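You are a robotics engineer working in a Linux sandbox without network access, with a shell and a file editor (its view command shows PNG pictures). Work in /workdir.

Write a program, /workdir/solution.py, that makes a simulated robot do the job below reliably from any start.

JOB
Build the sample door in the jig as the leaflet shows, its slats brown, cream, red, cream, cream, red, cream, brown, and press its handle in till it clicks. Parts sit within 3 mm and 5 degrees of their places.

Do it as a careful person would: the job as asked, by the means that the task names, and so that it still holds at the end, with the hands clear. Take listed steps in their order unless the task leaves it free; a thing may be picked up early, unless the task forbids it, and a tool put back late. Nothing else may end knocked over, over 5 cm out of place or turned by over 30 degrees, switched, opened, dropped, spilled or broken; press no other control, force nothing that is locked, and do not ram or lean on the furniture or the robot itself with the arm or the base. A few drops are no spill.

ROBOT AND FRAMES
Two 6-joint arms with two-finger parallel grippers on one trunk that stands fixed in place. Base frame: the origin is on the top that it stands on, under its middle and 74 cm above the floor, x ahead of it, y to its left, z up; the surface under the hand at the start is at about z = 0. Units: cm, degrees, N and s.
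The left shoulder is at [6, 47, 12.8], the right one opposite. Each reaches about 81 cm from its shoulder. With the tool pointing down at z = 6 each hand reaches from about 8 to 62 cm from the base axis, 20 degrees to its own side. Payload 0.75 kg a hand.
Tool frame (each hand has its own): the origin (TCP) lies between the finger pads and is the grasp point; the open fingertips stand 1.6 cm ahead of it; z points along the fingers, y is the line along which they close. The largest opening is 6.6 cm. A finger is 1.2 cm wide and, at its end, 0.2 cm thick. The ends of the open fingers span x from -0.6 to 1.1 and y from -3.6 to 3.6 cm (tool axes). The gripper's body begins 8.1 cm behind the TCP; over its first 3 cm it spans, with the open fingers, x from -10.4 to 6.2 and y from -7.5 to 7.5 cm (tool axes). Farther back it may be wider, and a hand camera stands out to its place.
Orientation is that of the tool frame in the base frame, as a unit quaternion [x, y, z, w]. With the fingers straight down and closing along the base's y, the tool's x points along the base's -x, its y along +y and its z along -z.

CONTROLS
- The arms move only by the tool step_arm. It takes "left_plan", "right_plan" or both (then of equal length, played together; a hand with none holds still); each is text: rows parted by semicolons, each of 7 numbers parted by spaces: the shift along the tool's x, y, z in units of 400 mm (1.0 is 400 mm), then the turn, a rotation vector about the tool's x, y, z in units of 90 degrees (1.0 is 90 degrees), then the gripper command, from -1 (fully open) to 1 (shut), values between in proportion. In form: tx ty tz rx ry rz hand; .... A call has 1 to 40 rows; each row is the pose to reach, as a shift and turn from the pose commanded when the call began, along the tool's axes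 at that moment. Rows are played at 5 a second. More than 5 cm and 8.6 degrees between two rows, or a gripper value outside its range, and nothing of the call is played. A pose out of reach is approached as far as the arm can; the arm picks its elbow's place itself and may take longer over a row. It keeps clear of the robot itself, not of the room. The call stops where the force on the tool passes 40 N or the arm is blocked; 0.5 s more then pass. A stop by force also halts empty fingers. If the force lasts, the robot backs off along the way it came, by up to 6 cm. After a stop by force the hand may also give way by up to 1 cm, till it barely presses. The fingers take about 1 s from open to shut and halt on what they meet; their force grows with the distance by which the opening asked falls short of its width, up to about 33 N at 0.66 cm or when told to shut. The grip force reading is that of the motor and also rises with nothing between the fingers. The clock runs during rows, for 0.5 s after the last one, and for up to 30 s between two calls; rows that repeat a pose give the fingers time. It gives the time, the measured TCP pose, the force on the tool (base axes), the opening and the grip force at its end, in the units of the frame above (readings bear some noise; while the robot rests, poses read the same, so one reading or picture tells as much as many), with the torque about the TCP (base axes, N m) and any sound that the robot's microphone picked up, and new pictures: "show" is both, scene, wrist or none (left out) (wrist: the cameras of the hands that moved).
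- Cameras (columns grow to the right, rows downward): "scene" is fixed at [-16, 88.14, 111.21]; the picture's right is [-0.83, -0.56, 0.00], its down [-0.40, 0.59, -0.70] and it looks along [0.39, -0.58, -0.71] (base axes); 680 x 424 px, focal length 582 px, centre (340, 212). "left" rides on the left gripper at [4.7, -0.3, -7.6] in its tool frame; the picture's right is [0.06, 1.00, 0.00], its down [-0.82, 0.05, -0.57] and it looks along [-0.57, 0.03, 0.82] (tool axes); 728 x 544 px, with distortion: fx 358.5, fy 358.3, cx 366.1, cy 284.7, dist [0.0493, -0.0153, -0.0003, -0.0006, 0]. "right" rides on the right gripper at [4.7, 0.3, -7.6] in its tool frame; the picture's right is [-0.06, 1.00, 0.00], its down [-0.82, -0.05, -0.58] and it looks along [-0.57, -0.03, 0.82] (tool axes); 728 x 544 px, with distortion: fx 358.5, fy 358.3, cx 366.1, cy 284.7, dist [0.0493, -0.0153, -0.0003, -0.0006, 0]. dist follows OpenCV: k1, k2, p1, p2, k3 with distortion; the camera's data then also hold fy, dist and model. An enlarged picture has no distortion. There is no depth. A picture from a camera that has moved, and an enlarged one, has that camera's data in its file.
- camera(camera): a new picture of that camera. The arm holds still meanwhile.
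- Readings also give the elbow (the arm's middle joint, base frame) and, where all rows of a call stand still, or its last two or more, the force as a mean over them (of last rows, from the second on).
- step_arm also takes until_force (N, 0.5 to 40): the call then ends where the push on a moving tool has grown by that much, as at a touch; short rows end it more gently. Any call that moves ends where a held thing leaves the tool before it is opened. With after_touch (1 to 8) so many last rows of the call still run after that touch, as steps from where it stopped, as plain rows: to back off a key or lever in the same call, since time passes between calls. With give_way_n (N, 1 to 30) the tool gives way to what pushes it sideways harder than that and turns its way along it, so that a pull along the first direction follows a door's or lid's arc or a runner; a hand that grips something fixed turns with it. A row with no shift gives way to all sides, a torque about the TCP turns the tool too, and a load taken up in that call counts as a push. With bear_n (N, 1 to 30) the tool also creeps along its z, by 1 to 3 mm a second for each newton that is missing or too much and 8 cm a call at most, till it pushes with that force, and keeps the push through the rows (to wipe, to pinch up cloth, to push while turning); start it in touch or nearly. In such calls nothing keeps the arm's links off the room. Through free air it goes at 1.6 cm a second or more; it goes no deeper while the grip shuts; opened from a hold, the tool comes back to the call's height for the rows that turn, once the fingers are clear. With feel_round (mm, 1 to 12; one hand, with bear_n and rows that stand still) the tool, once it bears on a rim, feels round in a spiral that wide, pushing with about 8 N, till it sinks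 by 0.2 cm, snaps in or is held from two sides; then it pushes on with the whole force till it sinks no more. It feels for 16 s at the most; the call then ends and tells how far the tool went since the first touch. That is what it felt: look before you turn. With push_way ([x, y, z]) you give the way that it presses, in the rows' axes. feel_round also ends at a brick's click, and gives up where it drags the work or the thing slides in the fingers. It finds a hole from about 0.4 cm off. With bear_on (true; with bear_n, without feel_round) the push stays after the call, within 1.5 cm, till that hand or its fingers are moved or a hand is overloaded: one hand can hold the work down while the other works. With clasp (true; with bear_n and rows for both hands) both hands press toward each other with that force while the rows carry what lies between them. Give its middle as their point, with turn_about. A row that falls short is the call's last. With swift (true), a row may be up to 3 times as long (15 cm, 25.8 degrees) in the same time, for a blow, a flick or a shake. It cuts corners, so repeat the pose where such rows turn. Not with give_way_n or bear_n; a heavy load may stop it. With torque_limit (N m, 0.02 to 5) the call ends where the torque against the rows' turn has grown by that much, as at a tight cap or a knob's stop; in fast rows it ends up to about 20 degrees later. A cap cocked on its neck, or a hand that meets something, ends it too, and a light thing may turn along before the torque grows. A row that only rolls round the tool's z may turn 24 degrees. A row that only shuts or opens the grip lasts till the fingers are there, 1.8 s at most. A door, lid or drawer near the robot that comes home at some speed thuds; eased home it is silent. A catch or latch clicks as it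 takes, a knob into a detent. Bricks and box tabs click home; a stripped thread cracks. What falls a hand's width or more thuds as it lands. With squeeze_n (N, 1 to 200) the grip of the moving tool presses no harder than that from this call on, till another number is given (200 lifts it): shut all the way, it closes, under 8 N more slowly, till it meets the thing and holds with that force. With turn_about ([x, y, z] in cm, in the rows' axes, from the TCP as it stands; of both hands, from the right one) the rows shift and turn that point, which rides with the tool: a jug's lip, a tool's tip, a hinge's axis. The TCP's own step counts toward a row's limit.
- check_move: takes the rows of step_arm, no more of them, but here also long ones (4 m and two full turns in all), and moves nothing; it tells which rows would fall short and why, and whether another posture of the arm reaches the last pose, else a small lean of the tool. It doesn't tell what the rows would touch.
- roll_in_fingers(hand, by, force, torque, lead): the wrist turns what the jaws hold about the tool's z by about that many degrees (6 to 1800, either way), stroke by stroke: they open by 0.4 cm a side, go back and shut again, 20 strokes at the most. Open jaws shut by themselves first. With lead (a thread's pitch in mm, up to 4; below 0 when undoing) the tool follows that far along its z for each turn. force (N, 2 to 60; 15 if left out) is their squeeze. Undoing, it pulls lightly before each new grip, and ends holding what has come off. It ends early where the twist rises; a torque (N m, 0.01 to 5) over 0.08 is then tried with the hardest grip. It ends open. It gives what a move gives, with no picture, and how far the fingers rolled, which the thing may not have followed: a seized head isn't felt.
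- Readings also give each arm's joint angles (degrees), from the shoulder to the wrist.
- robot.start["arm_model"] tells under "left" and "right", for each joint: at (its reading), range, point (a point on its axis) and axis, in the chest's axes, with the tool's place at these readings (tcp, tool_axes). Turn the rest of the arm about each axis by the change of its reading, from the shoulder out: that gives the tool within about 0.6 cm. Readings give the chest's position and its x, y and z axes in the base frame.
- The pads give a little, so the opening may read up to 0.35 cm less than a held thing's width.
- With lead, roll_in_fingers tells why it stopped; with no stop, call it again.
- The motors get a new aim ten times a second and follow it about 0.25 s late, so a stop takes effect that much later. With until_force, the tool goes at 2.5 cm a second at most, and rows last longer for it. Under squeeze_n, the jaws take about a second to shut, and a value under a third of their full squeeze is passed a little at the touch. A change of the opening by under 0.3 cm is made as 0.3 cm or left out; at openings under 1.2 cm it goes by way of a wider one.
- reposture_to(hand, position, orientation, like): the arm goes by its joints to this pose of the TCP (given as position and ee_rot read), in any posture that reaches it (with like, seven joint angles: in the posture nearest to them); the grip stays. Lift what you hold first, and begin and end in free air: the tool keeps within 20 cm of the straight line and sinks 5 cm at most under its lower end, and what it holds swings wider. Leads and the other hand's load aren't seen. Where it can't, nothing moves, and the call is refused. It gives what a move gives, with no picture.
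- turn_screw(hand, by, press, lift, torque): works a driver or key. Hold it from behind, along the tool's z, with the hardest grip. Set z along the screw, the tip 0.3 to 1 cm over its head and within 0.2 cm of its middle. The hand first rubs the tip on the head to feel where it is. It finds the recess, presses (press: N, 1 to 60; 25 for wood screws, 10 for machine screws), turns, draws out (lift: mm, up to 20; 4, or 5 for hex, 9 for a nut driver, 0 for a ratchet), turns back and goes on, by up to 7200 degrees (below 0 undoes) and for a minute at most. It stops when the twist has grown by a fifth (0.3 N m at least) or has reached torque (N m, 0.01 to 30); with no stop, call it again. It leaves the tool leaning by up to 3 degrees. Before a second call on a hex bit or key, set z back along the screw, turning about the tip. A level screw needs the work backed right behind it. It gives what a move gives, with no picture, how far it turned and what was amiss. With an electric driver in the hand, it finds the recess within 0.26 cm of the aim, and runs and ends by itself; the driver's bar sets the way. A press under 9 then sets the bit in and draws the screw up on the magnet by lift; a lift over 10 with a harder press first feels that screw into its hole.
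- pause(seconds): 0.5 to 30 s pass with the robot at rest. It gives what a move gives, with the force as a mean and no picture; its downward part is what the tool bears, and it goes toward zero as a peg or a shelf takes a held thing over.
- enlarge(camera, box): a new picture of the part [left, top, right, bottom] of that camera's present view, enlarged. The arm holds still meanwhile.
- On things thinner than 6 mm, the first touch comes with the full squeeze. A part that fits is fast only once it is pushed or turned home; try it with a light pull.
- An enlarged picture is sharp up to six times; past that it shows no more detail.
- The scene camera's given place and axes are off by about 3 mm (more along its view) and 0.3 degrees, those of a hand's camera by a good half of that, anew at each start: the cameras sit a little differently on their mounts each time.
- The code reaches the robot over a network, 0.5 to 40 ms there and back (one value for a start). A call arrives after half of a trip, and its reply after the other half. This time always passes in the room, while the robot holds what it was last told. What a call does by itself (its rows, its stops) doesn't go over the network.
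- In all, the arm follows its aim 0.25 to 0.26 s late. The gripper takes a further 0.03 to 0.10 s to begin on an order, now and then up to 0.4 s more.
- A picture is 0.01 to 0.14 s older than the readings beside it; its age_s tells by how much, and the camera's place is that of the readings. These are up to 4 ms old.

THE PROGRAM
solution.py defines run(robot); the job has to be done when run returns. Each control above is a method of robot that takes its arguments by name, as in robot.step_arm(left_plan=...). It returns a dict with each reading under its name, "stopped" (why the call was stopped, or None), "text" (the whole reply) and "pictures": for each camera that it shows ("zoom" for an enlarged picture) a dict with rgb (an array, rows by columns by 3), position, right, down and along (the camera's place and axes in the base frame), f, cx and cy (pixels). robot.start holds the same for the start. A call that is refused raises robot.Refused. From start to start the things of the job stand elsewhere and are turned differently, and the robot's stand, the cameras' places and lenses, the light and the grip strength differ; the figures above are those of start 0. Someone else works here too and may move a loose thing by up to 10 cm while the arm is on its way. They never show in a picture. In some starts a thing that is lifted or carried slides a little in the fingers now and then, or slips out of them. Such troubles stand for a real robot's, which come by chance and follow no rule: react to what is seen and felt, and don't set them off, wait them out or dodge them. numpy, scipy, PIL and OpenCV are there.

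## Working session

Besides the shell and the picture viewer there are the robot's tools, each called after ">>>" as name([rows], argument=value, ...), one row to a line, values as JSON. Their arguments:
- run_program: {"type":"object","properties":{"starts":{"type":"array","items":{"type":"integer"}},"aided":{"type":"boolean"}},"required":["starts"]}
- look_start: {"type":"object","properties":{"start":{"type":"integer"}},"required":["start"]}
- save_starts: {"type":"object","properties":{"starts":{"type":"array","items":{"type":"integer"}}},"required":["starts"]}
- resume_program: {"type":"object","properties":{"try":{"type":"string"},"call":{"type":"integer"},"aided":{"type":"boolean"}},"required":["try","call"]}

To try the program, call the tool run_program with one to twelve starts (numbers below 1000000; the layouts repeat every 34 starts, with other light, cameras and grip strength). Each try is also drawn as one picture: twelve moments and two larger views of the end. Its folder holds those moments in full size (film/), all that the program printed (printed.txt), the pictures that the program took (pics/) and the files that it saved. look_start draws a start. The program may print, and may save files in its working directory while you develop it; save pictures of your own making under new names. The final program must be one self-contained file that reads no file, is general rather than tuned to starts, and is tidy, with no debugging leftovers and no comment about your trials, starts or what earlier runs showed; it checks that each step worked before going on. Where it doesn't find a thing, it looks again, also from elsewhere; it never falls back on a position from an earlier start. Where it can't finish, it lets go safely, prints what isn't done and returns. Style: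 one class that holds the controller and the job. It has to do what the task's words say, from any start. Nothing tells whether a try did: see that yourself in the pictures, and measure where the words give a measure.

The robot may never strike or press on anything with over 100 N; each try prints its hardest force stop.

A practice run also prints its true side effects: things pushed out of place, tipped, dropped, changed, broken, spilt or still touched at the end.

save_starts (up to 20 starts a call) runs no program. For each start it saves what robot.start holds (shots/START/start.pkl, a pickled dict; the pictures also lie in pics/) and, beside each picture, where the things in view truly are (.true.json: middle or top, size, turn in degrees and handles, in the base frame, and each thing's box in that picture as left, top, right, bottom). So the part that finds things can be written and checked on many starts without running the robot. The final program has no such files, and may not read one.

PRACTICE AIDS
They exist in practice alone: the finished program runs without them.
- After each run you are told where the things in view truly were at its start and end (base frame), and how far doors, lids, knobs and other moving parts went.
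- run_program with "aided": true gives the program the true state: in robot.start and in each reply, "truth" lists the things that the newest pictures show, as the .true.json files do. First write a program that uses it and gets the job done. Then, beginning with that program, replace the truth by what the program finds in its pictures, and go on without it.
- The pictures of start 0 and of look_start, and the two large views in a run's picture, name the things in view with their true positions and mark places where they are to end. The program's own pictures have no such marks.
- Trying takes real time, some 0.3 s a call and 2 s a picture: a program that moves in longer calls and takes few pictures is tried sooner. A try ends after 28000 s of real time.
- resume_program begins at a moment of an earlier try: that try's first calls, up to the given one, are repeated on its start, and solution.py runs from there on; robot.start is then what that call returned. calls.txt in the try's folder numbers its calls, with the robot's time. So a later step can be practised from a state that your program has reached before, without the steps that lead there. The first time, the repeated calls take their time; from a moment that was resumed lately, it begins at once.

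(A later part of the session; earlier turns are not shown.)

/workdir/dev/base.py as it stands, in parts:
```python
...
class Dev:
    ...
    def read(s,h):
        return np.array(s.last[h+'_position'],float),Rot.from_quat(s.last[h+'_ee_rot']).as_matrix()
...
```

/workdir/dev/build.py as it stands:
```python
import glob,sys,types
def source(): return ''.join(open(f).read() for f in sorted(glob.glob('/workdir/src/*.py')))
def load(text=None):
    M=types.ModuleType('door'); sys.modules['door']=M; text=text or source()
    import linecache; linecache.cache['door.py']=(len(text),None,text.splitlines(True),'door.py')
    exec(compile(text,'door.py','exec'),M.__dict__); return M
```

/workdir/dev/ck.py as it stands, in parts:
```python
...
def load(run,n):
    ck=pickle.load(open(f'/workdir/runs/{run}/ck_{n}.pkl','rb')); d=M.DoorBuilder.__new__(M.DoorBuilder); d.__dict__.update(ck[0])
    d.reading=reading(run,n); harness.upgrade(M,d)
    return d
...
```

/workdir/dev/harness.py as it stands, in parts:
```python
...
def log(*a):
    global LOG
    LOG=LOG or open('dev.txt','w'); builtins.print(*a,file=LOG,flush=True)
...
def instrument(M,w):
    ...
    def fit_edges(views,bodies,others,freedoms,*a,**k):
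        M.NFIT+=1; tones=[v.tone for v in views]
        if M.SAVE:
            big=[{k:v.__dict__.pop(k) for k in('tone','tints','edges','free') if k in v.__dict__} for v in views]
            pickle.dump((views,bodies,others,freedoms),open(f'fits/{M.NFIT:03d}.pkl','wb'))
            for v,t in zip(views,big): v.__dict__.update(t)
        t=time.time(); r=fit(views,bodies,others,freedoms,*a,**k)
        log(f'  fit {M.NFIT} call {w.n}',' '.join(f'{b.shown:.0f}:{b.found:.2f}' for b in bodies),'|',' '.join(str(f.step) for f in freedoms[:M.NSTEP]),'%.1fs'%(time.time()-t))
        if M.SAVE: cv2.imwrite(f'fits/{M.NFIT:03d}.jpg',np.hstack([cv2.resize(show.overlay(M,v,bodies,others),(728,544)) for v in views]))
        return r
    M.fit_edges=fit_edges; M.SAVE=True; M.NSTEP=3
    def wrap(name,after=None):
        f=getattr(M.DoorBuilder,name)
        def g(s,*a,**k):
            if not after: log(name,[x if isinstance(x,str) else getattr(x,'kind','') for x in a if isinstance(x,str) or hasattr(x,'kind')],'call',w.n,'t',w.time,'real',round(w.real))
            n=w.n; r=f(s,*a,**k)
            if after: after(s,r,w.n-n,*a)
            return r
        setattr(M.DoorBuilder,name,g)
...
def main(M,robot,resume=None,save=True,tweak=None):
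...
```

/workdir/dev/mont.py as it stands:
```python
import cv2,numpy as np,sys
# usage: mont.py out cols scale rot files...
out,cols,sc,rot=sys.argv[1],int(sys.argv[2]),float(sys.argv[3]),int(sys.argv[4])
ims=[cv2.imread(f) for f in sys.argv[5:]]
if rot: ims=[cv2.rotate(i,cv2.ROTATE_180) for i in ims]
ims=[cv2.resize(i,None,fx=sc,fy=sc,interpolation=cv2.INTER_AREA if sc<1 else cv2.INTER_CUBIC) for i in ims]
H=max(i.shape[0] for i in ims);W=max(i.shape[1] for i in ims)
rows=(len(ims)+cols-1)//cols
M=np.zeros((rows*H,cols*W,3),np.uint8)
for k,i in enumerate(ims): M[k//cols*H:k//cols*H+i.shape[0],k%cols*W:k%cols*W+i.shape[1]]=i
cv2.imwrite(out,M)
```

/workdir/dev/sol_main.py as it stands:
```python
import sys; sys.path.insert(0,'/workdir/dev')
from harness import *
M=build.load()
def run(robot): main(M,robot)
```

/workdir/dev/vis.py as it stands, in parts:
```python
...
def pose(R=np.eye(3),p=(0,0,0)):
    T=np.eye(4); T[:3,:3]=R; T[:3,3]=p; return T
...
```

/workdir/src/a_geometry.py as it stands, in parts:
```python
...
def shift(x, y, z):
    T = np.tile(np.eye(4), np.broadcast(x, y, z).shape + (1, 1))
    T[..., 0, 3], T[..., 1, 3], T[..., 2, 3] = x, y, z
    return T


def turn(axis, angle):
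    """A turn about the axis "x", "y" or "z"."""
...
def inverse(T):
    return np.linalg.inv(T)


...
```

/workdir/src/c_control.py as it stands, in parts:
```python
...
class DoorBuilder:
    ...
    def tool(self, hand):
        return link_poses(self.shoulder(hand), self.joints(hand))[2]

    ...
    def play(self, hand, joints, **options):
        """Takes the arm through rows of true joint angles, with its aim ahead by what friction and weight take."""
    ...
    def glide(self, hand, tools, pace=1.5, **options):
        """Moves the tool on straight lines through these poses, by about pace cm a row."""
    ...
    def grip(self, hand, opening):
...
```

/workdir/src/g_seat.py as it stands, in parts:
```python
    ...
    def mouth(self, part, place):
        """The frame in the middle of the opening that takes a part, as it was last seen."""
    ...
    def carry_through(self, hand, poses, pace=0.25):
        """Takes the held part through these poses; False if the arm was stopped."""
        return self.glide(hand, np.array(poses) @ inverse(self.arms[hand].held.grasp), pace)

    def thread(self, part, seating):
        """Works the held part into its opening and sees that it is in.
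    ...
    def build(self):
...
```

```bash
cd /workdir && grep -v "^  fit" runs/018_start3/dev.txt | cut -c1-100 | tr '\n' ';' | sed 's/  trace press//g' | cut -c1-2500; echo; ls runs/018_start3/pics | grep png | tr '\n' ' '; python dev/mont.py pics/m.png 3 0.6 0 $(ls runs/018_start3/pics/*.png | grep -v 000_ | head -6)
```

```text
STEP 3 None call 228 t 0;confirm [] call 228 t 0 real 0;  heights None;  heights [-0.13  4.28];press ['rail'] call 231 t 372.8 real 2;  heights [-0.05  4.58];  grip r 0.0 -> 0.0 F 24.5 n=1;  settle r True n=1 0.08 0.15; 0.0 7.8 -0.05 False; 0.5 11.9 -0.02 False; 1.0 15.4 -0.0 False; 1.5 22.0 0.01 False;  heights [-0.06  4.27];press ['rail'] call 244 t 392.4 real 16;  heights [0.02 4.58];  grip r 0.0 -> 0.0 F 25.8 n=1;  settle r True n=0 0.08 0.13; 0.0 0.6 -0.16 False; 0.5 7.8 0.11 False; 1.0 11.6 0.14 False; 1.5 17.8 0.16 False; 2.0 23.6 0.18 False;  heights [-0.03  4.27];press ['rail'] call 256 t 405.5 real 28;  heights [0.01 4.59];  grip r 0.0 -> 0.0 F 22.7 n=1;  settle r True n=0 0.09 0.20; 0.0 0.4 -0.17 False; 0.5 7.0 0.07 False; 1.0 11.5 0.09 False; 1.5 16.3 0.13 False; 2.0 22.5 0.16 False;  heights [-0.06  4.28];press ['rail'] call 268 t 420.5 real 41;  heights [-0.02  4.57];  grip r 0.0 -> 0.0 F 20.6 n=1;  settle r True n=1 0.06 0.13; 0.0 0.7 -0.04 False; 0.5 9.0 0.09 False; 1.0 16.1 0.11 False; 1.5 19.0 0.13 False;  heights [-0.02  4.36];press ['rail'] call 280 t 433.9 real 53;  heights [-0.07  4.73];  grip r 0.0 -> 0.0 F 25.8 n=1;  settle r True n=1 0.12 0.39; 0.0 1.1 0.09 False; 0.5 9.1 0.19 False; 1.0 13.3 0.21 False; 1.5 21.3 0.23 False;  heights [-0.08  4.27];PRINT Not done: the rail doesn't go home. Not in place: oak rail.;finish [] call 292 t 449.2 real 65;end 469.3 76;

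266_left.png 268_left.png 271_right.png 282_left.png 284_right.png 294_left.png 296_right.png 307_left.png 309_right.png 319_left.png 322_right.png 332_left.png 
```

```bash
cd /workdir && cat > solution.py <<'EOF'
import sys; sys.path.insert(0,'/workdir/dev')
from harness import *
M=build.load()
def tweak(d):
    M.STEPS[3:]=[]; f=M.DoorBuilder.true_grasp
    def g(s,p): r=f(s,p); log('spot',r.spot); r.spot=0; return r
    M.DoorBuilder.true_grasp=g; M.DoorBuilder.finish=lambda s:None
def run(robot): main(M,robot,resume=('016_start3',180),tweak=tweak)
EOF
```

```text
(no output)
```

>>> resume_program(try="016_start3", call=180)

```text
start 3: the program ran to its end; ended at 323 s after 18 calls; force stops 0; side effects: none; picture: runs/019_start3/film.png
truly, at the start (base frame, cm): grooved oak stile middle [47.3, -41.6, 1.0], turned -87.0 degrees; grooved oak stile middle [43.5, -51.4, 1.0], turned -79.0 degrees; plain oak rail middle [24.8, -9.4, 1.5], turned -95.0 degrees; walnut slat middle [42.7, 21.9, 0.8], turned -85.0 degrees; maple slat middle [24.2, 26.0, 0.8], turned -90.0 degrees; cherry slat middle [54.6, -16.4, 0.8], turned -124.0 degrees; maple slat middle [33.6, 24.9, 0.8], turned -96.0 degrees; plain oak rail middle [22.8, -37.9, 1.5], turned 18.0 degrees; maple slat middle [49.1, 16.1, 0.8], turned -81.0 degrees; cherry slat middle [12.3, 8.7, 0.8], turned -106.0 degrees; maple slat middle [19.4, 16.3, 0.8], turned -97.0 degrees; walnut slat middle [32.8, 8.5, 0.8], turned -5.0 degrees; slotted oak rail middle [11.0, -14.7, 1.5], turned -73.0 degrees; brass carrying handle middle [12.6, -27.3, 0.7], turned -7.0 degrees; leaflet middle [62.6, 25.5, 13.3], turned -90.0 degrees
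truly, at the end (base frame, cm): grooved oak stile middle [36.0, -19.1, 12.8], turned -90.0 degrees; grooved oak stile middle [36.0, -0.9, 12.8], turned 90.0 degrees; plain oak rail middle [24.8, -9.4, 1.5], turned -95.0 degrees; walnut slat middle [42.7, 21.9, 0.8], turned -85.0 degrees; maple slat middle [24.2, 26.0, 0.8], turned -90.0 degrees; cherry slat middle [54.6, -16.4, 0.8], turned -124.0 degrees; maple slat middle [33.6, 24.9, 0.8], turned -96.0 degrees; plain oak rail middle [36.0, -10.0, 4.5], turned -90.0 degrees; maple slat middle [49.1, 16.1, 0.8], turned -81.0 degrees; cherry slat middle [12.3, 8.7, 0.8], turned -106.0 degrees; maple slat middle [19.4, 16.3, 0.8], turned -97.0 degrees; walnut slat middle [32.8, 8.5, 0.8], turned -5.0 degrees; slotted oak rail middle [11.0, -14.7, 1.5], turned -73.0 degrees; brass carrying handle middle [12.6, -27.3, 0.7], turned -7.0 degrees
The door is built and its handle has clicked in.
```

```bash
cd /workdir && cut -c1-170 runs/019_start3/dev.txt | head -50
```

```text
STEP 2 left call 180 t 0
  fit 1 call 181 14:0.86 | [-0.01  0.12  0.28  0.26 -0.57  0.15] [0. 0. 0. 0. 0. 0.] 0.0s
  fit 2 call 181 14:0.93 | [ 0.61  0.12  0.57  0.54 -2.94  0.07] [0. 0. 0. 0. 0. 0.] 0.0s
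spot 2.108715255598508
watch ['rail'] call 181 t 0 real 1
  fit 3 call 185 58:0.93 78:0.94 85:0.98 31:0.97 | [ 0.11  0.02 -0.1   0.19  0.84  0.34] [-0.06 -0.01 -0.07  0.19 -0.24  0.37] [ 0.02 -0.19 -0.16 -0.04 -0.25 -0.14] 0.2s
  settle l True n=0 0.10 0.41
  fit 4 call 188 57:0.95 78:0.94 75:0.99 28:1.00 | [-0.    0.    0.01  0.11 -0.1   0.03] [-0.06 -0.01 -0.05  0.22 -0.11  0.18] [ 0.08 -0.17 -0.15  0.01 -0.31 -0.1 ] 0.2s
  fit 5 call 191 52:0.96 78:0.96 73:1.00 27:1.00 | [-0.01 -0.01 -0.02  0.23  0.27  0.21] [-0.05 -0.05 -0.06  0.17 -0.23  0.4 ] [ 0.04 -0.17 -0.2  -0.06 -0.27 -0.11] 0.2s
  grip l 3.1 -> 3.12 F 11.8 n=1
  STOP left call 194 [-72.  37.  97. 138.  55. 121.] [36. -7. 12.] stopped in row 1 (left hand): the held thing left the tool; the commanded pose is now the measured one 
STEP 3 None call 194 t 320.3
confirm [] call 194 t 320.3 real 22
  fit 6 call 195 6:0.50 0:0.00 6:0.33 0:0.00 | [ 0.    0.   -0.04 -0.01 -0.1  -0.  ] [-0.04 -0.09  0.05 -0.01 -0.03 -0.03] [ 0.    0.   -0.   -0.06  0.1  -0.33] 0.0s
  heights None
  fit 7 call 198 25:1.00 97:0.87 11:0.82 24:0.96 | [-0.01 -0.04  0.01 -1.22  0.03  0.27] [-0.04 -0.07  0.06  0.1  -0.26  0.  ] [ 0.02 -0.01 -0.    0.07  0.2  -0.77] 0.1s
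  heights [0.02 0.01]
PRINT The door is built and its handle has clicked in.
end 323.1 25
```

```bash
cd /workdir && du -sh runs/016_start23 runs; df -h /workdir | tail -1; free -g | head -2; python dev/edit.py <<'EOF'
@@
    def retreat(self, part, tools):
        """Two poses by which the hand leaves a seated part; from a bar it goes square to the door, which keeps it level."""
        if part.kind in ("stile", "handle"):
            return [tools @ shift(0, 0, -3), tools @ shift(0, 0, -8)]
        normal = self.jig.pose[:3, 1]
        free = shift(*np.multiply.outer(normal, -3.5 * np.sign(tools[..., :3, 2] @ normal))) @ tools
        return [free, shift(0, 0, 1.8) @ free @ shift(0, 0, -4.5)]

    def seat(self, part, seating):
        """Threads the held part in, lets it down and lets go of it.

        The lowest rail has to slide the last bit by itself and jams if it tilts, so the fingers leave it briskly and
        with hardly any play.
        """
        hand, arm = seating.hand, self.arms[seating.hand]
        self.clicked, lowest = False, len(self.built) == 2
        self.thread(part, seating)
        if part.kind == "stile":
            foot = self.mouth(part, seating.place) @ shift(0, 0, POCKET_FLOOR - POCKET_TOP)
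            self.carry_through(hand, [foot @ shift(out, 0, up) @ turn("y", -lean) @ inverse(foot) @ seating.place
                                      for out, up, lean in ((0.25, 3.2, 3), (0.25, 1.2, 3), (0.05, 0.6, 1), (0, 0, 0))], 0.4)
        elif part.kind != "handle":
            self.carry_through(hand, seating.route[-1:], 0.8)
        self.grip(hand, part.hold.width + (0.06 if lowest else 1.6 if part.kind == "stile" else 0.6))
        part.pose = part.place = seating.place
        part.hand, arm.held = hand, None
        self.built.append(part)
        free, away = self.retreat(part, self.tool(hand))
        self.glide(hand, [free], 3.6 if lowest else 0.9)
        arm.opening = OPEN
        self.glide(hand, [free, away])
EOF
python - <<'EOF'
p='/workdir/dev/harness.py'; s=open(p).read()
old=s[s.index("        if M.SAVE:\n            big="):s.index("        t=time.time(); r=fit(")]
s=s.replace(old,'''        if M.SAVE:
            big=[{k:v.__dict__.pop(k) for k in('tone','tints','edges','free') if k in v.__dict__} for v in views]
            blob=pickle.dumps((views,bodies,others,freedoms))
            for v,t in zip(views,big): v.__dict__.update(t)
''')
s=s.replace('''        if M.SAVE: cv2.imwrite(''','''        fresh=M.LASTFIT!=w.n; M.LASTFIT=w.n
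        if M.SAVE and fresh and bodies[0].found<0.8 and bodies[0].shown>0: open(f'fits/{M.NFIT:03d}.pkl','wb').write(blob)
        if M.SAVE and (fresh or bodies[0].found>0.6): cv2.imwrite(''').replace("M.SAVE=True; M.NSTEP=3","M.SAVE=True; M.NSTEP=3; M.LASTFIT=-1")
open(p,'w').write(s)
EOF
cat > dev/sm.sh <<'EOF'
#!/bin/bash
# sm.sh NNN : one summary per run
for d in /workdir/runs/$1_*; do echo "== $(basename $d): $(grep -a '^SURVEY' $d/dev.txt | cut -c8-200)"; awk '/^STEP/{c=$5} /PRINT|STOP|  note|^press|^put_down|Error|File /{print "  @" c, substr($0,1,190)} /^end/{print "  " $0}' $d/dev.txt | sed -e 's/ real [0-9]*//; s/ t [0-9.]*$//; s/; the commanded pose is now the measured one//; s/PRINT //'; done
EOF
chmod +x dev/sm.sh; cp dev/sol_main.py solution.py; rm -f runs/01[0-6]_*/fits/*.pkl
```

```text
1.1G	runs/016_start23
1.8G	runs
/dev/vda        252G  4.4G   77G   6% /
               total        used        free      shared  buff/cache   available
Mem:               3           0           3           0           0           3
```

>>> run_program(starts=[34,35,36,37,38,39])

```text
start 34: the program ran to its end; ended at 974 s after 645 calls; force stops 0; side effects: none; picture: runs/020_start34/film.png
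truly, at the start (base frame, cm): grooved oak stile middle [41.5, -35.9, 1.0], turned -82.0 degrees; grooved oak stile middle [35.7, -47.1, 1.0], turned -95.0 degrees; plain oak rail middle [42.1, -25.4, 1.5], turned 175.0 degrees; walnut slat middle [49.4, 27.2, 0.8], turned -76.0 degrees; maple slat middle [4.9, 15.2, 0.8], turned -134.0 degrees; cherry slat middle [49.8, 8.2, 0.8], turned 127.0 degrees; maple slat middle [31.6, 27.1, 0.8], turned -105.0 degrees; plain oak rail middle [12.6, -27.8, 1.5], turned -124.0 degrees; maple slat middle [55.1, 26.0, 0.8], turned -90.0 degrees; cherry slat middle [22.0, 23.9, 0.8], turned -75.0 degrees; maple slat middle [18.0, 3.1, 0.8], turned -16.0 degrees; walnut slat middle [39.0, 21.7, 0.8], turned -107.0 degrees; slotted oak rail middle [58.3, -9.8, 1.5], turned -90.0 degrees; brass carrying handle middle [34.6, -0.9, 0.8], turned -88.0 degrees; leaflet middle [67.4, 28.0, 13.3], turned -90.0 degrees
truly, at the end (base frame, cm): grooved oak stile middle [40.9, -14.1, 12.8], turned -90.0 degrees; grooved oak stile middle [40.9, 4.2, 12.8], turned 90.0 degrees; plain oak rail middle [41.0, -5.0, 4.5], turned 90.0 degrees; walnut slat middle [40.9, -5.0, 20.9], turned 90.0 degrees; maple slat middle [41.0, -5.0, 8.4], turned -90.0 degrees; cherry slat middle [41.0, -5.0, 10.0], turned 90.0 degrees; maple slat middle [40.9, -5.0, 19.3], turned 90.0 degrees; plain oak rail middle [40.9, -4.9, 13.9], turned 90.0 degrees; maple slat middle [40.9, -5.0, 16.2], turned 90.0 degrees; cherry slat middle [40.9, -5.0, 17.7], turned -90.0 degrees; maple slat middle [41.0, -5.0, 11.6], turned 90.0 degrees; walnut slat middle [41.0, -5.0, 6.8], turned -90.0 degrees; slotted oak rail middle [40.8, -4.7, 23.2], turned -90.0 degrees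; brass carrying handle middle [40.8, -4.7, 25.9], turned 90.0 degrees
Part 4: no free way for the right arm.
The door is built and its handle has clicked in.

start 35: the program ran to its end; ended at 1238 s after 828 calls; force stops 0; side effects: none; picture: runs/020_start35/film.png
truly, at the start (base frame, cm): grooved oak stile middle [39.2, -41.4, 1.0], turned -85.0 degrees; grooved oak stile middle [37.9, -52.4, 1.0], turned -85.0 degrees; plain oak rail middle [29.3, -2.7, 1.5], turned -84.0 degrees; walnut slat middle [42.9, 10.5, 0.8], turned -179.0 degrees; maple slat middle [17.5, 1.2, 0.8], turned -134.0 degrees; cherry slat middle [52.1, 28.6, 0.8], turned 88.0 degrees; maple slat middle [19.7, 25.2, 0.8], turned 139.0 degrees; plain oak rail middle [17.2, -21.1, 1.5], turned 106.0 degrees; maple slat middle [60.5, -11.8, 0.8], turned 1.0 degrees; cherry slat middle [30.3, 22.3, 0.8], turned -87.0 degrees; maple slat middle [35.5, 30.1, 0.8], turned 89.0 degrees; walnut slat middle [41.1, 23.1, 0.8], turned -103.0 degrees; slotted oak rail middle [57.9, -22.9, 1.5], turned 173.0 degrees; brass carrying handle middle [7.0, -32.1, 0.7], turned 169.0 degrees; leaflet middle [67.4, 23.0, 13.3], turned -90.0 degrees
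truly, at the end (base frame, cm): grooved oak stile middle [41.0, -0.8, 12.8], turned 90.0 degrees; grooved oak stile middle [41.0, -19.1, 12.8], turned -90.0 degrees; plain oak rail middle [41.0, -10.0, 4.5], turned -90.0 degrees; walnut slat middle [41.0, -10.0, 6.8], turned 90.0 degrees; maple slat middle [41.0, -10.0, 19.3], turned -90.0 degrees; cherry slat middle [41.0, -10.0, 17.7], turned 90.0 degrees; maple slat middle [41.0, -10.0, 16.2], turned -90.0 degrees; plain oak rail middle [41.0, -10.0, 13.9], turned -90.0 degrees; maple slat middle [41.0, -10.0, 11.6], turned 90.0 degrees; cherry slat middle [41.0, -10.0, 10.0], turned 90.0 degrees; maple slat middle [41.0, -10.0, 8.4], turned -90.0 degrees; walnut slat middle [41.0, -10.0, 20.9], turned 90.0 degrees; slotted oak rail middle [41.0, -9.7, 23.2], turned -90.0 degrees; brass carrying handle middle [41.0, -9.7, 25.9], turned 90.0 degrees
Part 1: the stile doesn't go in.
Part 1: the stile isn't where it was.
Part 1: the stile isn't made out over the door.
The door is built and its handle has clicked in.

start 36: the program ran to its end; ended at 1043 s after 722 calls; force stops 0; side effects: none; picture: runs/020_start36/film.png
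truly, at the start (base frame, cm): grooved oak stile middle [38.6, -28.2, 1.0], turned -89.0 degrees; grooved oak stile middle [50.1, -39.0, 1.0], turned -115.0 degrees; plain oak rail middle [13.6, -9.0, 1.5], turned -49.0 degrees; walnut slat middle [60.7, -0.9, 0.8], turned -66.0 degrees; maple slat middle [15.8, 19.2, 0.8], turned -94.0 degrees; cherry slat middle [50.4, 28.6, 0.8], turned -80.0 degrees; maple slat middle [38.8, 32.5, 0.8], turned -92.0 degrees; plain oak rail middle [28.4, -35.4, 1.5], turned -167.0 degrees; maple slat middle [45.1, 27.4, 0.8], turned -88.0 degrees; cherry slat middle [33.1, 24.8, 0.8], turned -96.0 degrees; maple slat middle [26.1, 0.6, 0.8], turned -85.0 degrees; walnut slat middle [42.2, 31.0, 0.8], turned -90.0 degrees; slotted oak rail middle [48.2, -2.9, 1.5], turned -87.0 degrees; brass carrying handle middle [41.4, -20.9, 0.7], turned -143.0 degrees; leaflet middle [65.9, 36.7, 13.3], turned -95.0 degrees
truly, at the end (base frame, cm): grooved oak stile middle [41.0, -9.1, 12.8], turned -90.0 degrees; grooved oak stile middle [41.0, 9.1, 12.8], turned 90.0 degrees; plain oak rail middle [41.0, 0.0, 13.9], turned 90.0 degrees; walnut slat middle [41.0, 0.0, 20.9], turned 90.0 degrees; maple slat middle [41.0, 0.0, 8.4], turned 90.0 degrees; cherry slat middle [41.0, 0.0, 17.7], turned -90.0 degrees; maple slat middle [41.0, 0.0, 11.6], turned 90.0 degrees; plain oak rail middle [41.0, 0.0, 4.5], turned 90.0 degrees; maple slat middle [41.0, 0.0, 19.3], turned 90.0 degrees; cherry slat middle [41.0, 0.0, 10.0], turned 90.0 degrees; maple slat middle [41.0, 0.0, 16.2], turned 90.0 degrees; walnut slat middle [41.0, 0.0, 6.8], turned 90.0 degrees; slotted oak rail middle [41.0, 0.1, 23.2], turned 90.0 degrees; brass carrying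 handle middle [41.0, 0.1, 25.9], turned -90.0 degrees; leaflet middle [65.9, 36.7, 13.3], turned -95.0 degrees
Part 10: the slat has slipped out of the left hand.
The door is built and its handle has clicked in.

start 37: the program ran to its end; ended at 1027 s after 698 calls; force stops 0; side effects: none; picture: runs/020_start37/film.png
truly, at the start (base frame, cm): grooved oak stile middle [47.3, -41.6, 1.0], turned -87.0 degrees; grooved oak stile middle [43.5, -51.4, 1.0], turned -79.0 degrees; plain oak rail middle [24.8, -9.4, 1.5], turned -95.0 degrees; walnut slat middle [42.7, 21.9, 0.8], turned -85.0 degrees; maple slat middle [24.2, 26.0, 0.8], turned -90.0 degrees; cherry slat middle [54.6, -16.4, 0.8], turned -124.0 degrees; maple slat middle [33.6, 24.9, 0.8], turned -96.0 degrees; plain oak rail middle [22.8, -37.9, 1.5], turned 18.0 degrees; maple slat middle [49.1, 16.1, 0.8], turned -81.0 degrees; cherry slat middle [12.3, 8.7, 0.8], turned -106.0 degrees; maple slat middle [19.4, 16.3, 0.8], turned -97.0 degrees; walnut slat middle [32.8, 8.5, 0.8], turned -5.0 degrees; slotted oak rail middle [11.0, -14.7, 1.5], turned -73.0 degrees; brass carrying handle middle [12.6, -27.3, 0.7], turned -7.0 degrees; leaflet middle [62.6, 25.5, 13.3], turned -90.0 degrees
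truly, at the end (base frame, cm): grooved oak stile middle [36.0, -19.1, 12.8], turned -90.0 degrees; grooved oak stile middle [36.0, -0.8, 12.8], turned 90.0 degrees; plain oak rail middle [36.0, -9.9, 13.9], turned 90.0 degrees; walnut slat middle [36.0, -9.9, 20.9], turned -90.0 degrees; maple slat middle [36.0, -9.9, 16.2], turned 90.0 degrees; cherry slat middle [36.0, -9.9, 17.7], turned -90.0 degrees; maple slat middle [36.0, -9.9, 8.4], turned -90.0 degrees; plain oak rail middle [36.0, -10.0, 4.5], turned -90.0 degrees; maple slat middle [36.0, -9.9, 11.6], turned 90.0 degrees; cherry slat middle [36.0, -9.9, 10.0], turned -90.0 degrees; maple slat middle [36.0, -9.9, 19.3], turned -90.0 degrees; walnut slat middle [36.0, -9.9, 6.8], turned -90.0 degrees; slotted oak rail middle [35.9, -9.7, 23.2], turned -90.0 degrees; brass carrying handle middle [35.9, -9.7, 25.9], turned 90.0 degrees
Part 8: the left hand doesn't get to the rail.
Part 12: the slat isn't where it was.
The door is built and its handle has clicked in.

start 38: the program ran to its end; ended at 1039 s after 707 calls; force stops 0; side effects: none; picture: runs/020_start38/film.png
truly, at the start (base frame, cm): grooved oak stile middle [47.0, -30.8, 1.0], turned -81.0 degrees; grooved oak stile middle [35.9, -41.7, 1.0], turned -105.0 degrees; plain oak rail middle [20.6, 19.1, 1.5], turned 16.0 degrees; walnut slat middle [31.2, 36.8, 0.8], turned 82.0 degrees; maple slat middle [12.9, 30.2, 0.8], turned 44.0 degrees; cherry slat middle [49.0, 33.4, 0.8], turned -109.0 degrees; maple slat middle [38.1, 34.5, 0.8], turned -84.0 degrees; plain oak rail middle [9.4, -9.8, 1.5], turned -73.0 degrees; maple slat middle [50.2, 14.7, 0.8], turned -112.0 degrees; cherry slat middle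 [32.2, -1.5, 0.8], turned 106.0 degrees; maple slat middle [16.8, 3.0, 0.8], turned 6.0 degrees; walnut slat middle [42.7, 32.4, 0.8], turned -92.0 degrees; slotted oak rail middle [55.6, -17.5, 1.5], turned 26.0 degrees; brass carrying handle middle [55.9, -3.2, 0.7], turned -113.0 degrees; leaflet middle [67.0, 37.4, 13.3], turned -89.0 degrees
truly, at the end (base frame, cm): grooved oak stile middle [41.0, -9.1, 12.8], turned -90.0 degrees; grooved oak stile middle [41.0, 9.2, 12.8], turned 90.0 degrees; plain oak rail middle [41.0, 0.0, 4.5], turned 90.0 degrees; walnut slat middle [41.0, 0.0, 20.9], turned -90.0 degrees; maple slat middle [41.0, 0.0, 8.4], turned -90.0 degrees; cherry slat middle [41.0, 0.0, 10.0], turned -90.0 degrees; maple slat middle [41.0, 0.0, 19.3], turned 90.0 degrees; plain oak rail middle [41.0, 0.0, 13.9], turned -90.0 degrees; maple slat middle [41.0, 0.0, 16.2], turned 90.0 degrees; cherry slat middle [41.0, 0.0, 17.7], turned 90.0 degrees; maple slat middle [41.0, 0.0, 11.6], turned -90.0 degrees; walnut slat middle [41.0, 0.0, 6.8], turned -90.0 degrees; slotted oak rail middle [41.0, 0.3, 23.2], turned -90.0 degrees; brass carrying handle middle [41.0, 0.3, 25.9], turned 90.0 degrees; leaflet middle [67.0, 37.4, 13.3], turned -89.0 degrees
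The door is built and its handle has clicked in.

start 39: the program ran to its end; ended at 863 s after 536 calls; force stops 0; side effects: none; picture: runs/020_start39/film.png
truly, at the start (base frame, cm): grooved oak stile middle [46.6, -23.5, 1.0], turned -86.0 degrees; grooved oak stile middle [52.1, -36.6, 1.0], turned -112.0 degrees; plain oak rail middle [26.9, 1.3, 1.5], turned -91.0 degrees; walnut slat middle [12.9, 29.7, 0.8], turned 168.0 degrees; maple slat middle [44.1, 19.4, 0.8], turned -8.0 degrees; cherry slat middle [24.3, 14.0, 0.8], turned 10.0 degrees; maple slat middle [9.5, 18.8, 0.8], turned 3.0 degrees; plain oak rail middle [13.7, -6.8, 1.5], turned 123.0 degrees; maple slat middle [56.2, 7.1, 0.8], turned -170.0 degrees; cherry slat middle [29.4, 32.7, 0.8], turned 97.0 degrees; maple slat middle [52.6, 36.3, 0.8], turned -106.0 degrees; walnut slat middle [44.0, 35.6, 0.8], turned -105.0 degrees; slotted oak rail middle [58.5, -4.8, 1.5], turned 82.0 degrees; brass carrying handle middle [30.4, -31.7, 0.7], turned -39.0 degrees; leaflet middle [67.3, 32.0, 13.3], turned -90.0 degrees
truly, at the end (base frame, cm): grooved oak stile middle [41.0, -9.1, 12.8], turned -90.0 degrees; grooved oak stile middle [41.0, 9.1, 12.8], turned 90.0 degrees; plain oak rail middle [41.0, 0.0, 13.9], turned -90.0 degrees; walnut slat middle [12.9, 29.7, 0.8], turned 168.0 degrees; maple slat middle [41.0, 0.0, 8.4], turned 90.0 degrees; cherry slat middle [41.0, 0.0, 10.0], turned 90.0 degrees; maple slat middle [41.0, 0.0, 11.6], turned 90.0 degrees; plain oak rail middle [41.0, 0.0, 4.5], turned 90.0 degrees; maple slat middle [65.9, 7.3, 0.8], turned -171.0 degrees; cherry slat middle [41.0, 0.0, 17.8], turned -90.0 degrees; maple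 slat middle [41.0, 0.0, 16.2], turned -90.0 degrees; walnut slat middle [41.0, 0.0, 6.8], turned -90.0 degrees; slotted oak rail middle [58.5, -4.8, 1.5], turned 82.0 degrees; brass carrying handle middle [30.4, -31.7, 0.7], turned -39.0 degrees; leaflet middle [67.3, 32.0, 13.3], turned -90.0 degrees
Part 1: the slat isn't where it was.
Part 3: the left hand doesn't get to the rail.
Part 11: there is no grasp for the cream slat.
Part 11: there is no grasp for the cream slat.
Part 11: there is no grasp for the cream slat.
Part 11: there is no grasp for the cream slat.
Part 11: there is no grasp for the cream slat.
Part 11: there is no grasp for the cream slat.
Part 11: there is no grasp for the cream slat.
Part 11: there is no grasp for the cream slat.
Part 11: there is no grasp for the cream slat.
Part 11: there is no grasp for the cream slat.
Part 11: there is no grasp for the cream slat.
Not done: the slat can't be brought into its place. Not in place: cream slat, brown slat, oak slotted rail, brass handle.
```

```bash
cd /workdir && dev/sm.sh 020
```

```text
== 020_start34: 76.0 [41.02 -4.78] offset [0.04 0.14] worst 0.6 minrank 0.98  ['leaflet', 'stand']
  @54 put_down ['right'] call 55
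  @173 Part 4: no free way for the right arm.
  @625 press ['handle'] call 626
  @625   note ['heard: snap']
  @625 The door is built and its handle has clicked in.
  end 974.0 955
== 020_start35: 97.4 [40.84 -9.83] offset [-0.23  0.24] worst 0.7 minrank 0.94 MISSED rail oak [29.3 -2.7]; EXTRA rail oak [29.31  3.77] r1.07 ['leaflet', 'stand']
  @63 put_down ['right'] call 64
  @80 put_down ['right'] call 81
  @98 Part 1: the stile doesn't go in.
  @166 put_down ['right'] call 167
  @173 Part 1: the stile isn't where it was.
  @183 put_down ['right'] call 184
  @200 Part 1: the stile isn't made out over the door.
  @811 press ['handle'] call 812
  @811   note ['heard: snap']
  @811 The door is built and its handle has clicked in.
  end 1238.5 1205
== 020_start36: 75.8 [40.66 -0.41] offset [-0.38 -0.35] worst 0.7 minrank 0.93 FLIP stile; FLIP stile ['leaflet', 'stand']
  @55 put_down ['left'] call 56
  @431   STOP left call 440 [ -17.   25.   87.    2.   69. -117.] [49. 34.  7.] stopped in row 6 (left hand): the held thing left the tool ['stopped in r
  @431 Part 10: the slat has slipped out of the left hand.
  @700 press ['handle'] call 701
  @700   note ['heard: snap']
  @700 The door is built and its handle has clicked in.
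  end 1043.3 1021
== 020_start37: 78.1 [ 35.98 -10.7 ] offset [ 0.03 -0.58] worst 0.6 minrank 0.95 EXTRA slat red [31.57 56.25] r0.91 ['leaflet', 'stand']
  @332 Part 8: the left hand doesn't get to the rail.
  @555 Part 12: the slat isn't where it was.
  @679 press ['handle'] call 680
  @679   note ['heard: snap']
  @679 The door is built and its handle has clicked in.
  end 1026.5 1065
== 020_start38: 87.9 [40.81 -0.06] offset [-0.15 -0.05] worst 0.4 minrank 0.97  ['leaflet', 'stand']
  @68 put_down ['right'] call 69
  @687 press ['handle'] call 688
  @687   note ['heard: snap']
  @687 The door is built and its handle has clicked in.
  end 1039.0 1044
== 020_start39: 85.5 [40.42  0.12] offset [-0.72  0.04] worst 0.5 minrank 0.91 FLIP stile ['leaflet', 'stand']
  @46 Part 1: the slat isn't where it was.
  @115 Part 3: the left hand doesn't get to the rail.
  @479 Part 11: there is no grasp for the cream slat.
  @485 Part 11: there is no grasp for the cream slat.
  @489 Part 11: there is no grasp for the cream slat.
  @493 Part 11: there is no grasp for the cream slat.
  @497 Part 11: there is no grasp for the cream slat.
  @501 Part 11: there is no grasp for the cream slat.
  @507 Part 11: there is no grasp for the cream slat.
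  @513 Part 11: there is no grasp for the cream slat.
  @517 Part 11: there is no grasp for the cream slat.
  @521 Part 11: there is no grasp for the cream slat.
  @529 Part 11: there is no grasp for the cream slat.
  @529 Not done: the slat can't be brought into its place. Not in place: cream slat, brown slat, oak slotted rail, brass handle.
  end 863.3 769
```

```bash
cd /workdir && awk '/^STEP 0 right call 98/{p=1} /^STEP 1/{p=0} p' runs/020_start35/dev.txt | cut -c1-150 | sed -e 's/ real [0-9]*//' | awk '!/^  fit/ || n++<22' | head -80; grep "^STEP 0\|^pick\|^inspect" runs/020_start35/dev.txt | head -24 | cut -c1-30 | tr '\n' ';'
```

```text
STEP 0 right call 98 t 171.9
  fit 35 call 99 21:0.95 | [-0.03  0.12 -0.11  0.19 -0.09 -0.15] [0. 0. 0. 0. 0. 0.] 0.0s
watch ['stile'] call 99 t 171.9
  fit 36 call 108 34:0.38 102:0.84 | [ 0.18  0.01  0.11  0.4  -5.13  0.75] [-0.06  0.1   0.02  0.09 -0.22  0.11] [-0.02 -0.09  0.18 -0.02 -0.3  -0.24]
  fit 37 call 108 44:0.48 106:0.89 | [ 0.14 -0.09  0.57 -0.17 -4.28  0.91] [-0.   -0.13 -0.   -0.34 -0.35  0.13] [-0.1  -0.01  0.14  0.11 -0.16 -0.32]
  fit 38 call 108 32:0.44 101:0.84 | [-0.32  0.05 -0.03  0.98 -8.92 -0.11] [-0.05  0.08 -0.03  0.11 -0.25  0.1 ] [-0.04 -0.14  0.22 -0.11 -0.27 -0.26]
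  fit 39 call 108 42:0.45 94:0.83 | [-0.98  0.01  0.13  1.27 -8.27  0.08] [-0.02  0.03 -0.09  0.07 -0.31  0.05] [-0.04 -0.1   0.19 -0.04 -0.27 -0.24] 
  fit 40 call 108 28:0.46 125:0.86 | [ 0.59 -0.03  0.28 -0.03 -7.19  0.4 ] [-0.02  0.1  -0.04  0.17 -0.35  0.09] [-0.14 -0.08  0.13  0.01 -0.09 -0.28]
  fit 41 call 108 48:0.48 112:0.94 | [ 0.79 -0.01 -0.61  1.61  7.18 -0.34] [-0.07  0.08 -0.08  0.18 -0.26 -0.08] [-0.1   0.08  0.29  0.31 -0.18 -0.22]
  fit 42 call 108 46:0.78 116:0.91 | [ 0.07 -0.02 -0.22  2.31 -4.03  2.89] [-0.23  0.16 -0.11  0.37  0.   -0.22] [-0.12 -0.03  0.16  0.11 -0.11 -0.14]
  fit 43 call 108 39:0.51 98:0.83 | [-0.24  0.05 -0.04  1.02  3.19  0.01] [-0.18  0.05 -0.08  0.11 -0.1  -0.2 ] [-0.02 -0.12  0.1  -0.06 -0.28 -0.29] 
  fit 44 call 108 39:0.38 127:0.83 | [-0.18  0.   -0.15 -0.31 -3.7   0.07] [-0.16  0.02 -0.1   0.08 -0.12 -0.19] [-0.15 -0.08  0.23 -0.01 -0.09 -0.12]
  fit 45 call 108 25:0.16 88:0.82 | [ 0.04 -0.02 -0.09 -0.09 -0.89 -0.09] [-0.04  0.01 -0.04 -0.01 -0.27  0.07] [-0.05 -0.01  0.16  0.12 -0.23 -0.36] 
  fit 46 call 108 40:0.47 127:0.81 | [ -0.14   0.01  -0.15  -1.22 -13.41  -0.13] [-0.16  0.02 -0.11  0.09 -0.11 -0.14] [-0.2   0.05  0.3   0.26 -0.01 
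  fit 47 call 108 12:0.33 87:0.78 | [ 0.15 -0.01 -0.18 -0.05  0.3  -0.02] [-0.02  0.01 -0.1   0.06 -0.27  0.1 ] [-0.13 -0.1   0.23 -0.04 -0.13 -0.14] 
  fit 48 call 108 66:0.29 129:0.81 | [ 0.05  0.02 -0.07 -0.53  0.1   0.36] [-0.16  0.05 -0.11  0.17 -0.13 -0.19] [-0.19 -0.03  0.25  0.09 -0.01 -0.12]
  fit 49 call 108 14:0.21 81:0.78 | [-0.11  0.    0.09 -0.05 -0.9   0.03] [-0.06  0.   -0.08  0.04 -0.26  0.01] [-0.13 -0.09  0.23 -0.03 -0.14 -0.12] 
  settle r False n=5 0.92 5.09
  fit 50 call 116 46:1.00 95:0.95 | [-0.01  0.07  0.09  0.33 -3.58  2.93] [-0.05  0.04 -0.19  0.3  -0.15  0.26] [-0.09 -0.23  0.15  0.05 -0.15 -0.14] 
  fit 51 call 119 46:0.98 103:0.91 | [ 0.15  0.04 -0.05  1.31 -1.92  2.82] [-0.06 -0.   -0.18  0.29 -0.22  0.08] [-0.03 -0.18  0.14  0.07 -0.23 -0.2 ]
  fit 52 call 122 41:1.00 122:0.94 | [-0.08 -0.    0.07 -0.22  1.56 -1.2 ] [ 0.02  0.03 -0.11  0.33 -0.34  0.02] [-0.1  -0.33  0.13 -0.13 -0.19 -0.14]
  settle r False n=5 0.56 5.21
  fit 53 call 130 47:0.43 100:0.84 | [ 0.03  0.01  0.07 -1.31  1.7  -0.73] [-0.17 -0.04 -0.07  0.04 -0.05 -0.19] [-0.04 -0.15  0.36  0.12 -0.24 -0.27]
  fit 54 call 130 44:0.98 91:0.89 | [ 0.22  0.04  0.02  0.07 -9.6   2.87] [-0.02 -0.07 -0.26  0.14 -0.26  0.17] [-0.03 -0.27  0.16 -0.03 -0.24 -0.21] 
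  fit 55 call 133 44:1.00 81:0.88 | [ 0.25  0.07 -0.06  1.52 -2.77  1.47] [-0.03 -0.04 -0.34  0.32 -0.17  0.19] [-0.21 -0.16  0.19  0.1   0.06 -0.22] 
  fit 56 call 136 44:1.00 89:0.91 | [-0.11 -0.03 -0.04 -0.71  1.91  0.17] [-0.02  0.11 -0.12  0.36 -0.16  0.11] [-0.02 -0.27  0.08 -0.06 -0.3  -0.12] 
  settle r False n=5 0.73 6.14
  settle r False n=5 1.00 6.84
PRINT Part 1: the stile doesn't go in.
  grip r 0.0 -> 3.47 F 33.3 n=2
STEP 0 right call 166 t 260.2
put_down ['right'] call 167 t 260.2
  grip r 4.8 -> 4.79 F 0.1 n=1
STEP 0 None call 173 t 274.0
pick ['stile'] call 173 t 274.0
PRINT Part 1: the stile isn't where it was.
STEP 0 None call 175 t 277.0
pick ['stile'] call 175 t 277.0
  settle r True n=0 0.11 0.18
  settle r True n=0 0.10 0.11
  settle r True n=0 0.10 0.11
  grip r 0.0 -> 3.11 F 32.4 n=2
STEP 0 right call 183 t 287.1
put_down ['right'] call 184 t 287.1
  grip r 4.8 -> 4.67 F 0.0 n=1
STEP 0 None call 189 t 296.6
pick ['stile'] call 189 t 296.6
  settle r True n=0 0.08 0.21
  settle r True n=2 0.07 0.31
  settle r True n=0 0.07 0.31
  grip r 0.0 -> 3.13 F 32.7 n=2
STEP 0 right call 200 t 312.8
watch ['stile'] call 201 t 312.8
  settle r True n=4 0.09 0.43
  settle r True n=3 0.09 0.24
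PRINT Part 1: the stile isn't made out over the door.
  grip r 0.0 -> 3.13 F 33.0 n=2
STEP 0 right call 232 t 362.6
hand_over ['right'] call 233 t 362.6
  settle l True n=0 0.12 0.35
  grip l 0.0 -> 1.85 F 33.1 n=2
  grip r 4.6 -> 4.62 F 0.0 n=1
STEP 0 left call 247 t 383.2
watch ['stile'] call 248 t 383.2
  settle l True n=0 0.09 0.35
  grip l 3.5 -> 3.55 F 0.1 n=1
STEP 0 None call 52 t 97.4;pick ['slat'] call 52 t 97.4 r;STEP 0 right call 63 t 112.8;STEP 0 None call 69 t 123.1;inspect ['stile'] call 69 t 12;STEP 0 None call 71 t 127.8;pick ['stile'] call 71 t 127.8;STEP 0 right call 80 t 143.9;STEP 0 None call 86 t 152.2;inspect ['stile'] call 86 t 15;STEP 0 None call 88 t 155.9;inspect ['stile'] call 88 t 15;STEP 0 None call 90 t 159.8;pick ['stile'] call 90 t 159.8;STEP 0 right call 98 t 171.9;STEP 0 right call 166 t 260.2;STEP 0 None call 173 t 274.0;pick ['stile'] call 173 t 274.;STEP 0 None call 175 t 277.0;pick ['stile'] call 175 t 277.;STEP 0 right call 183 t 287.1;STEP 0 None call 189 t 296.6;pick ['stile'] call 189 t 296.;STEP 0 right call 200 t 312.8;
```

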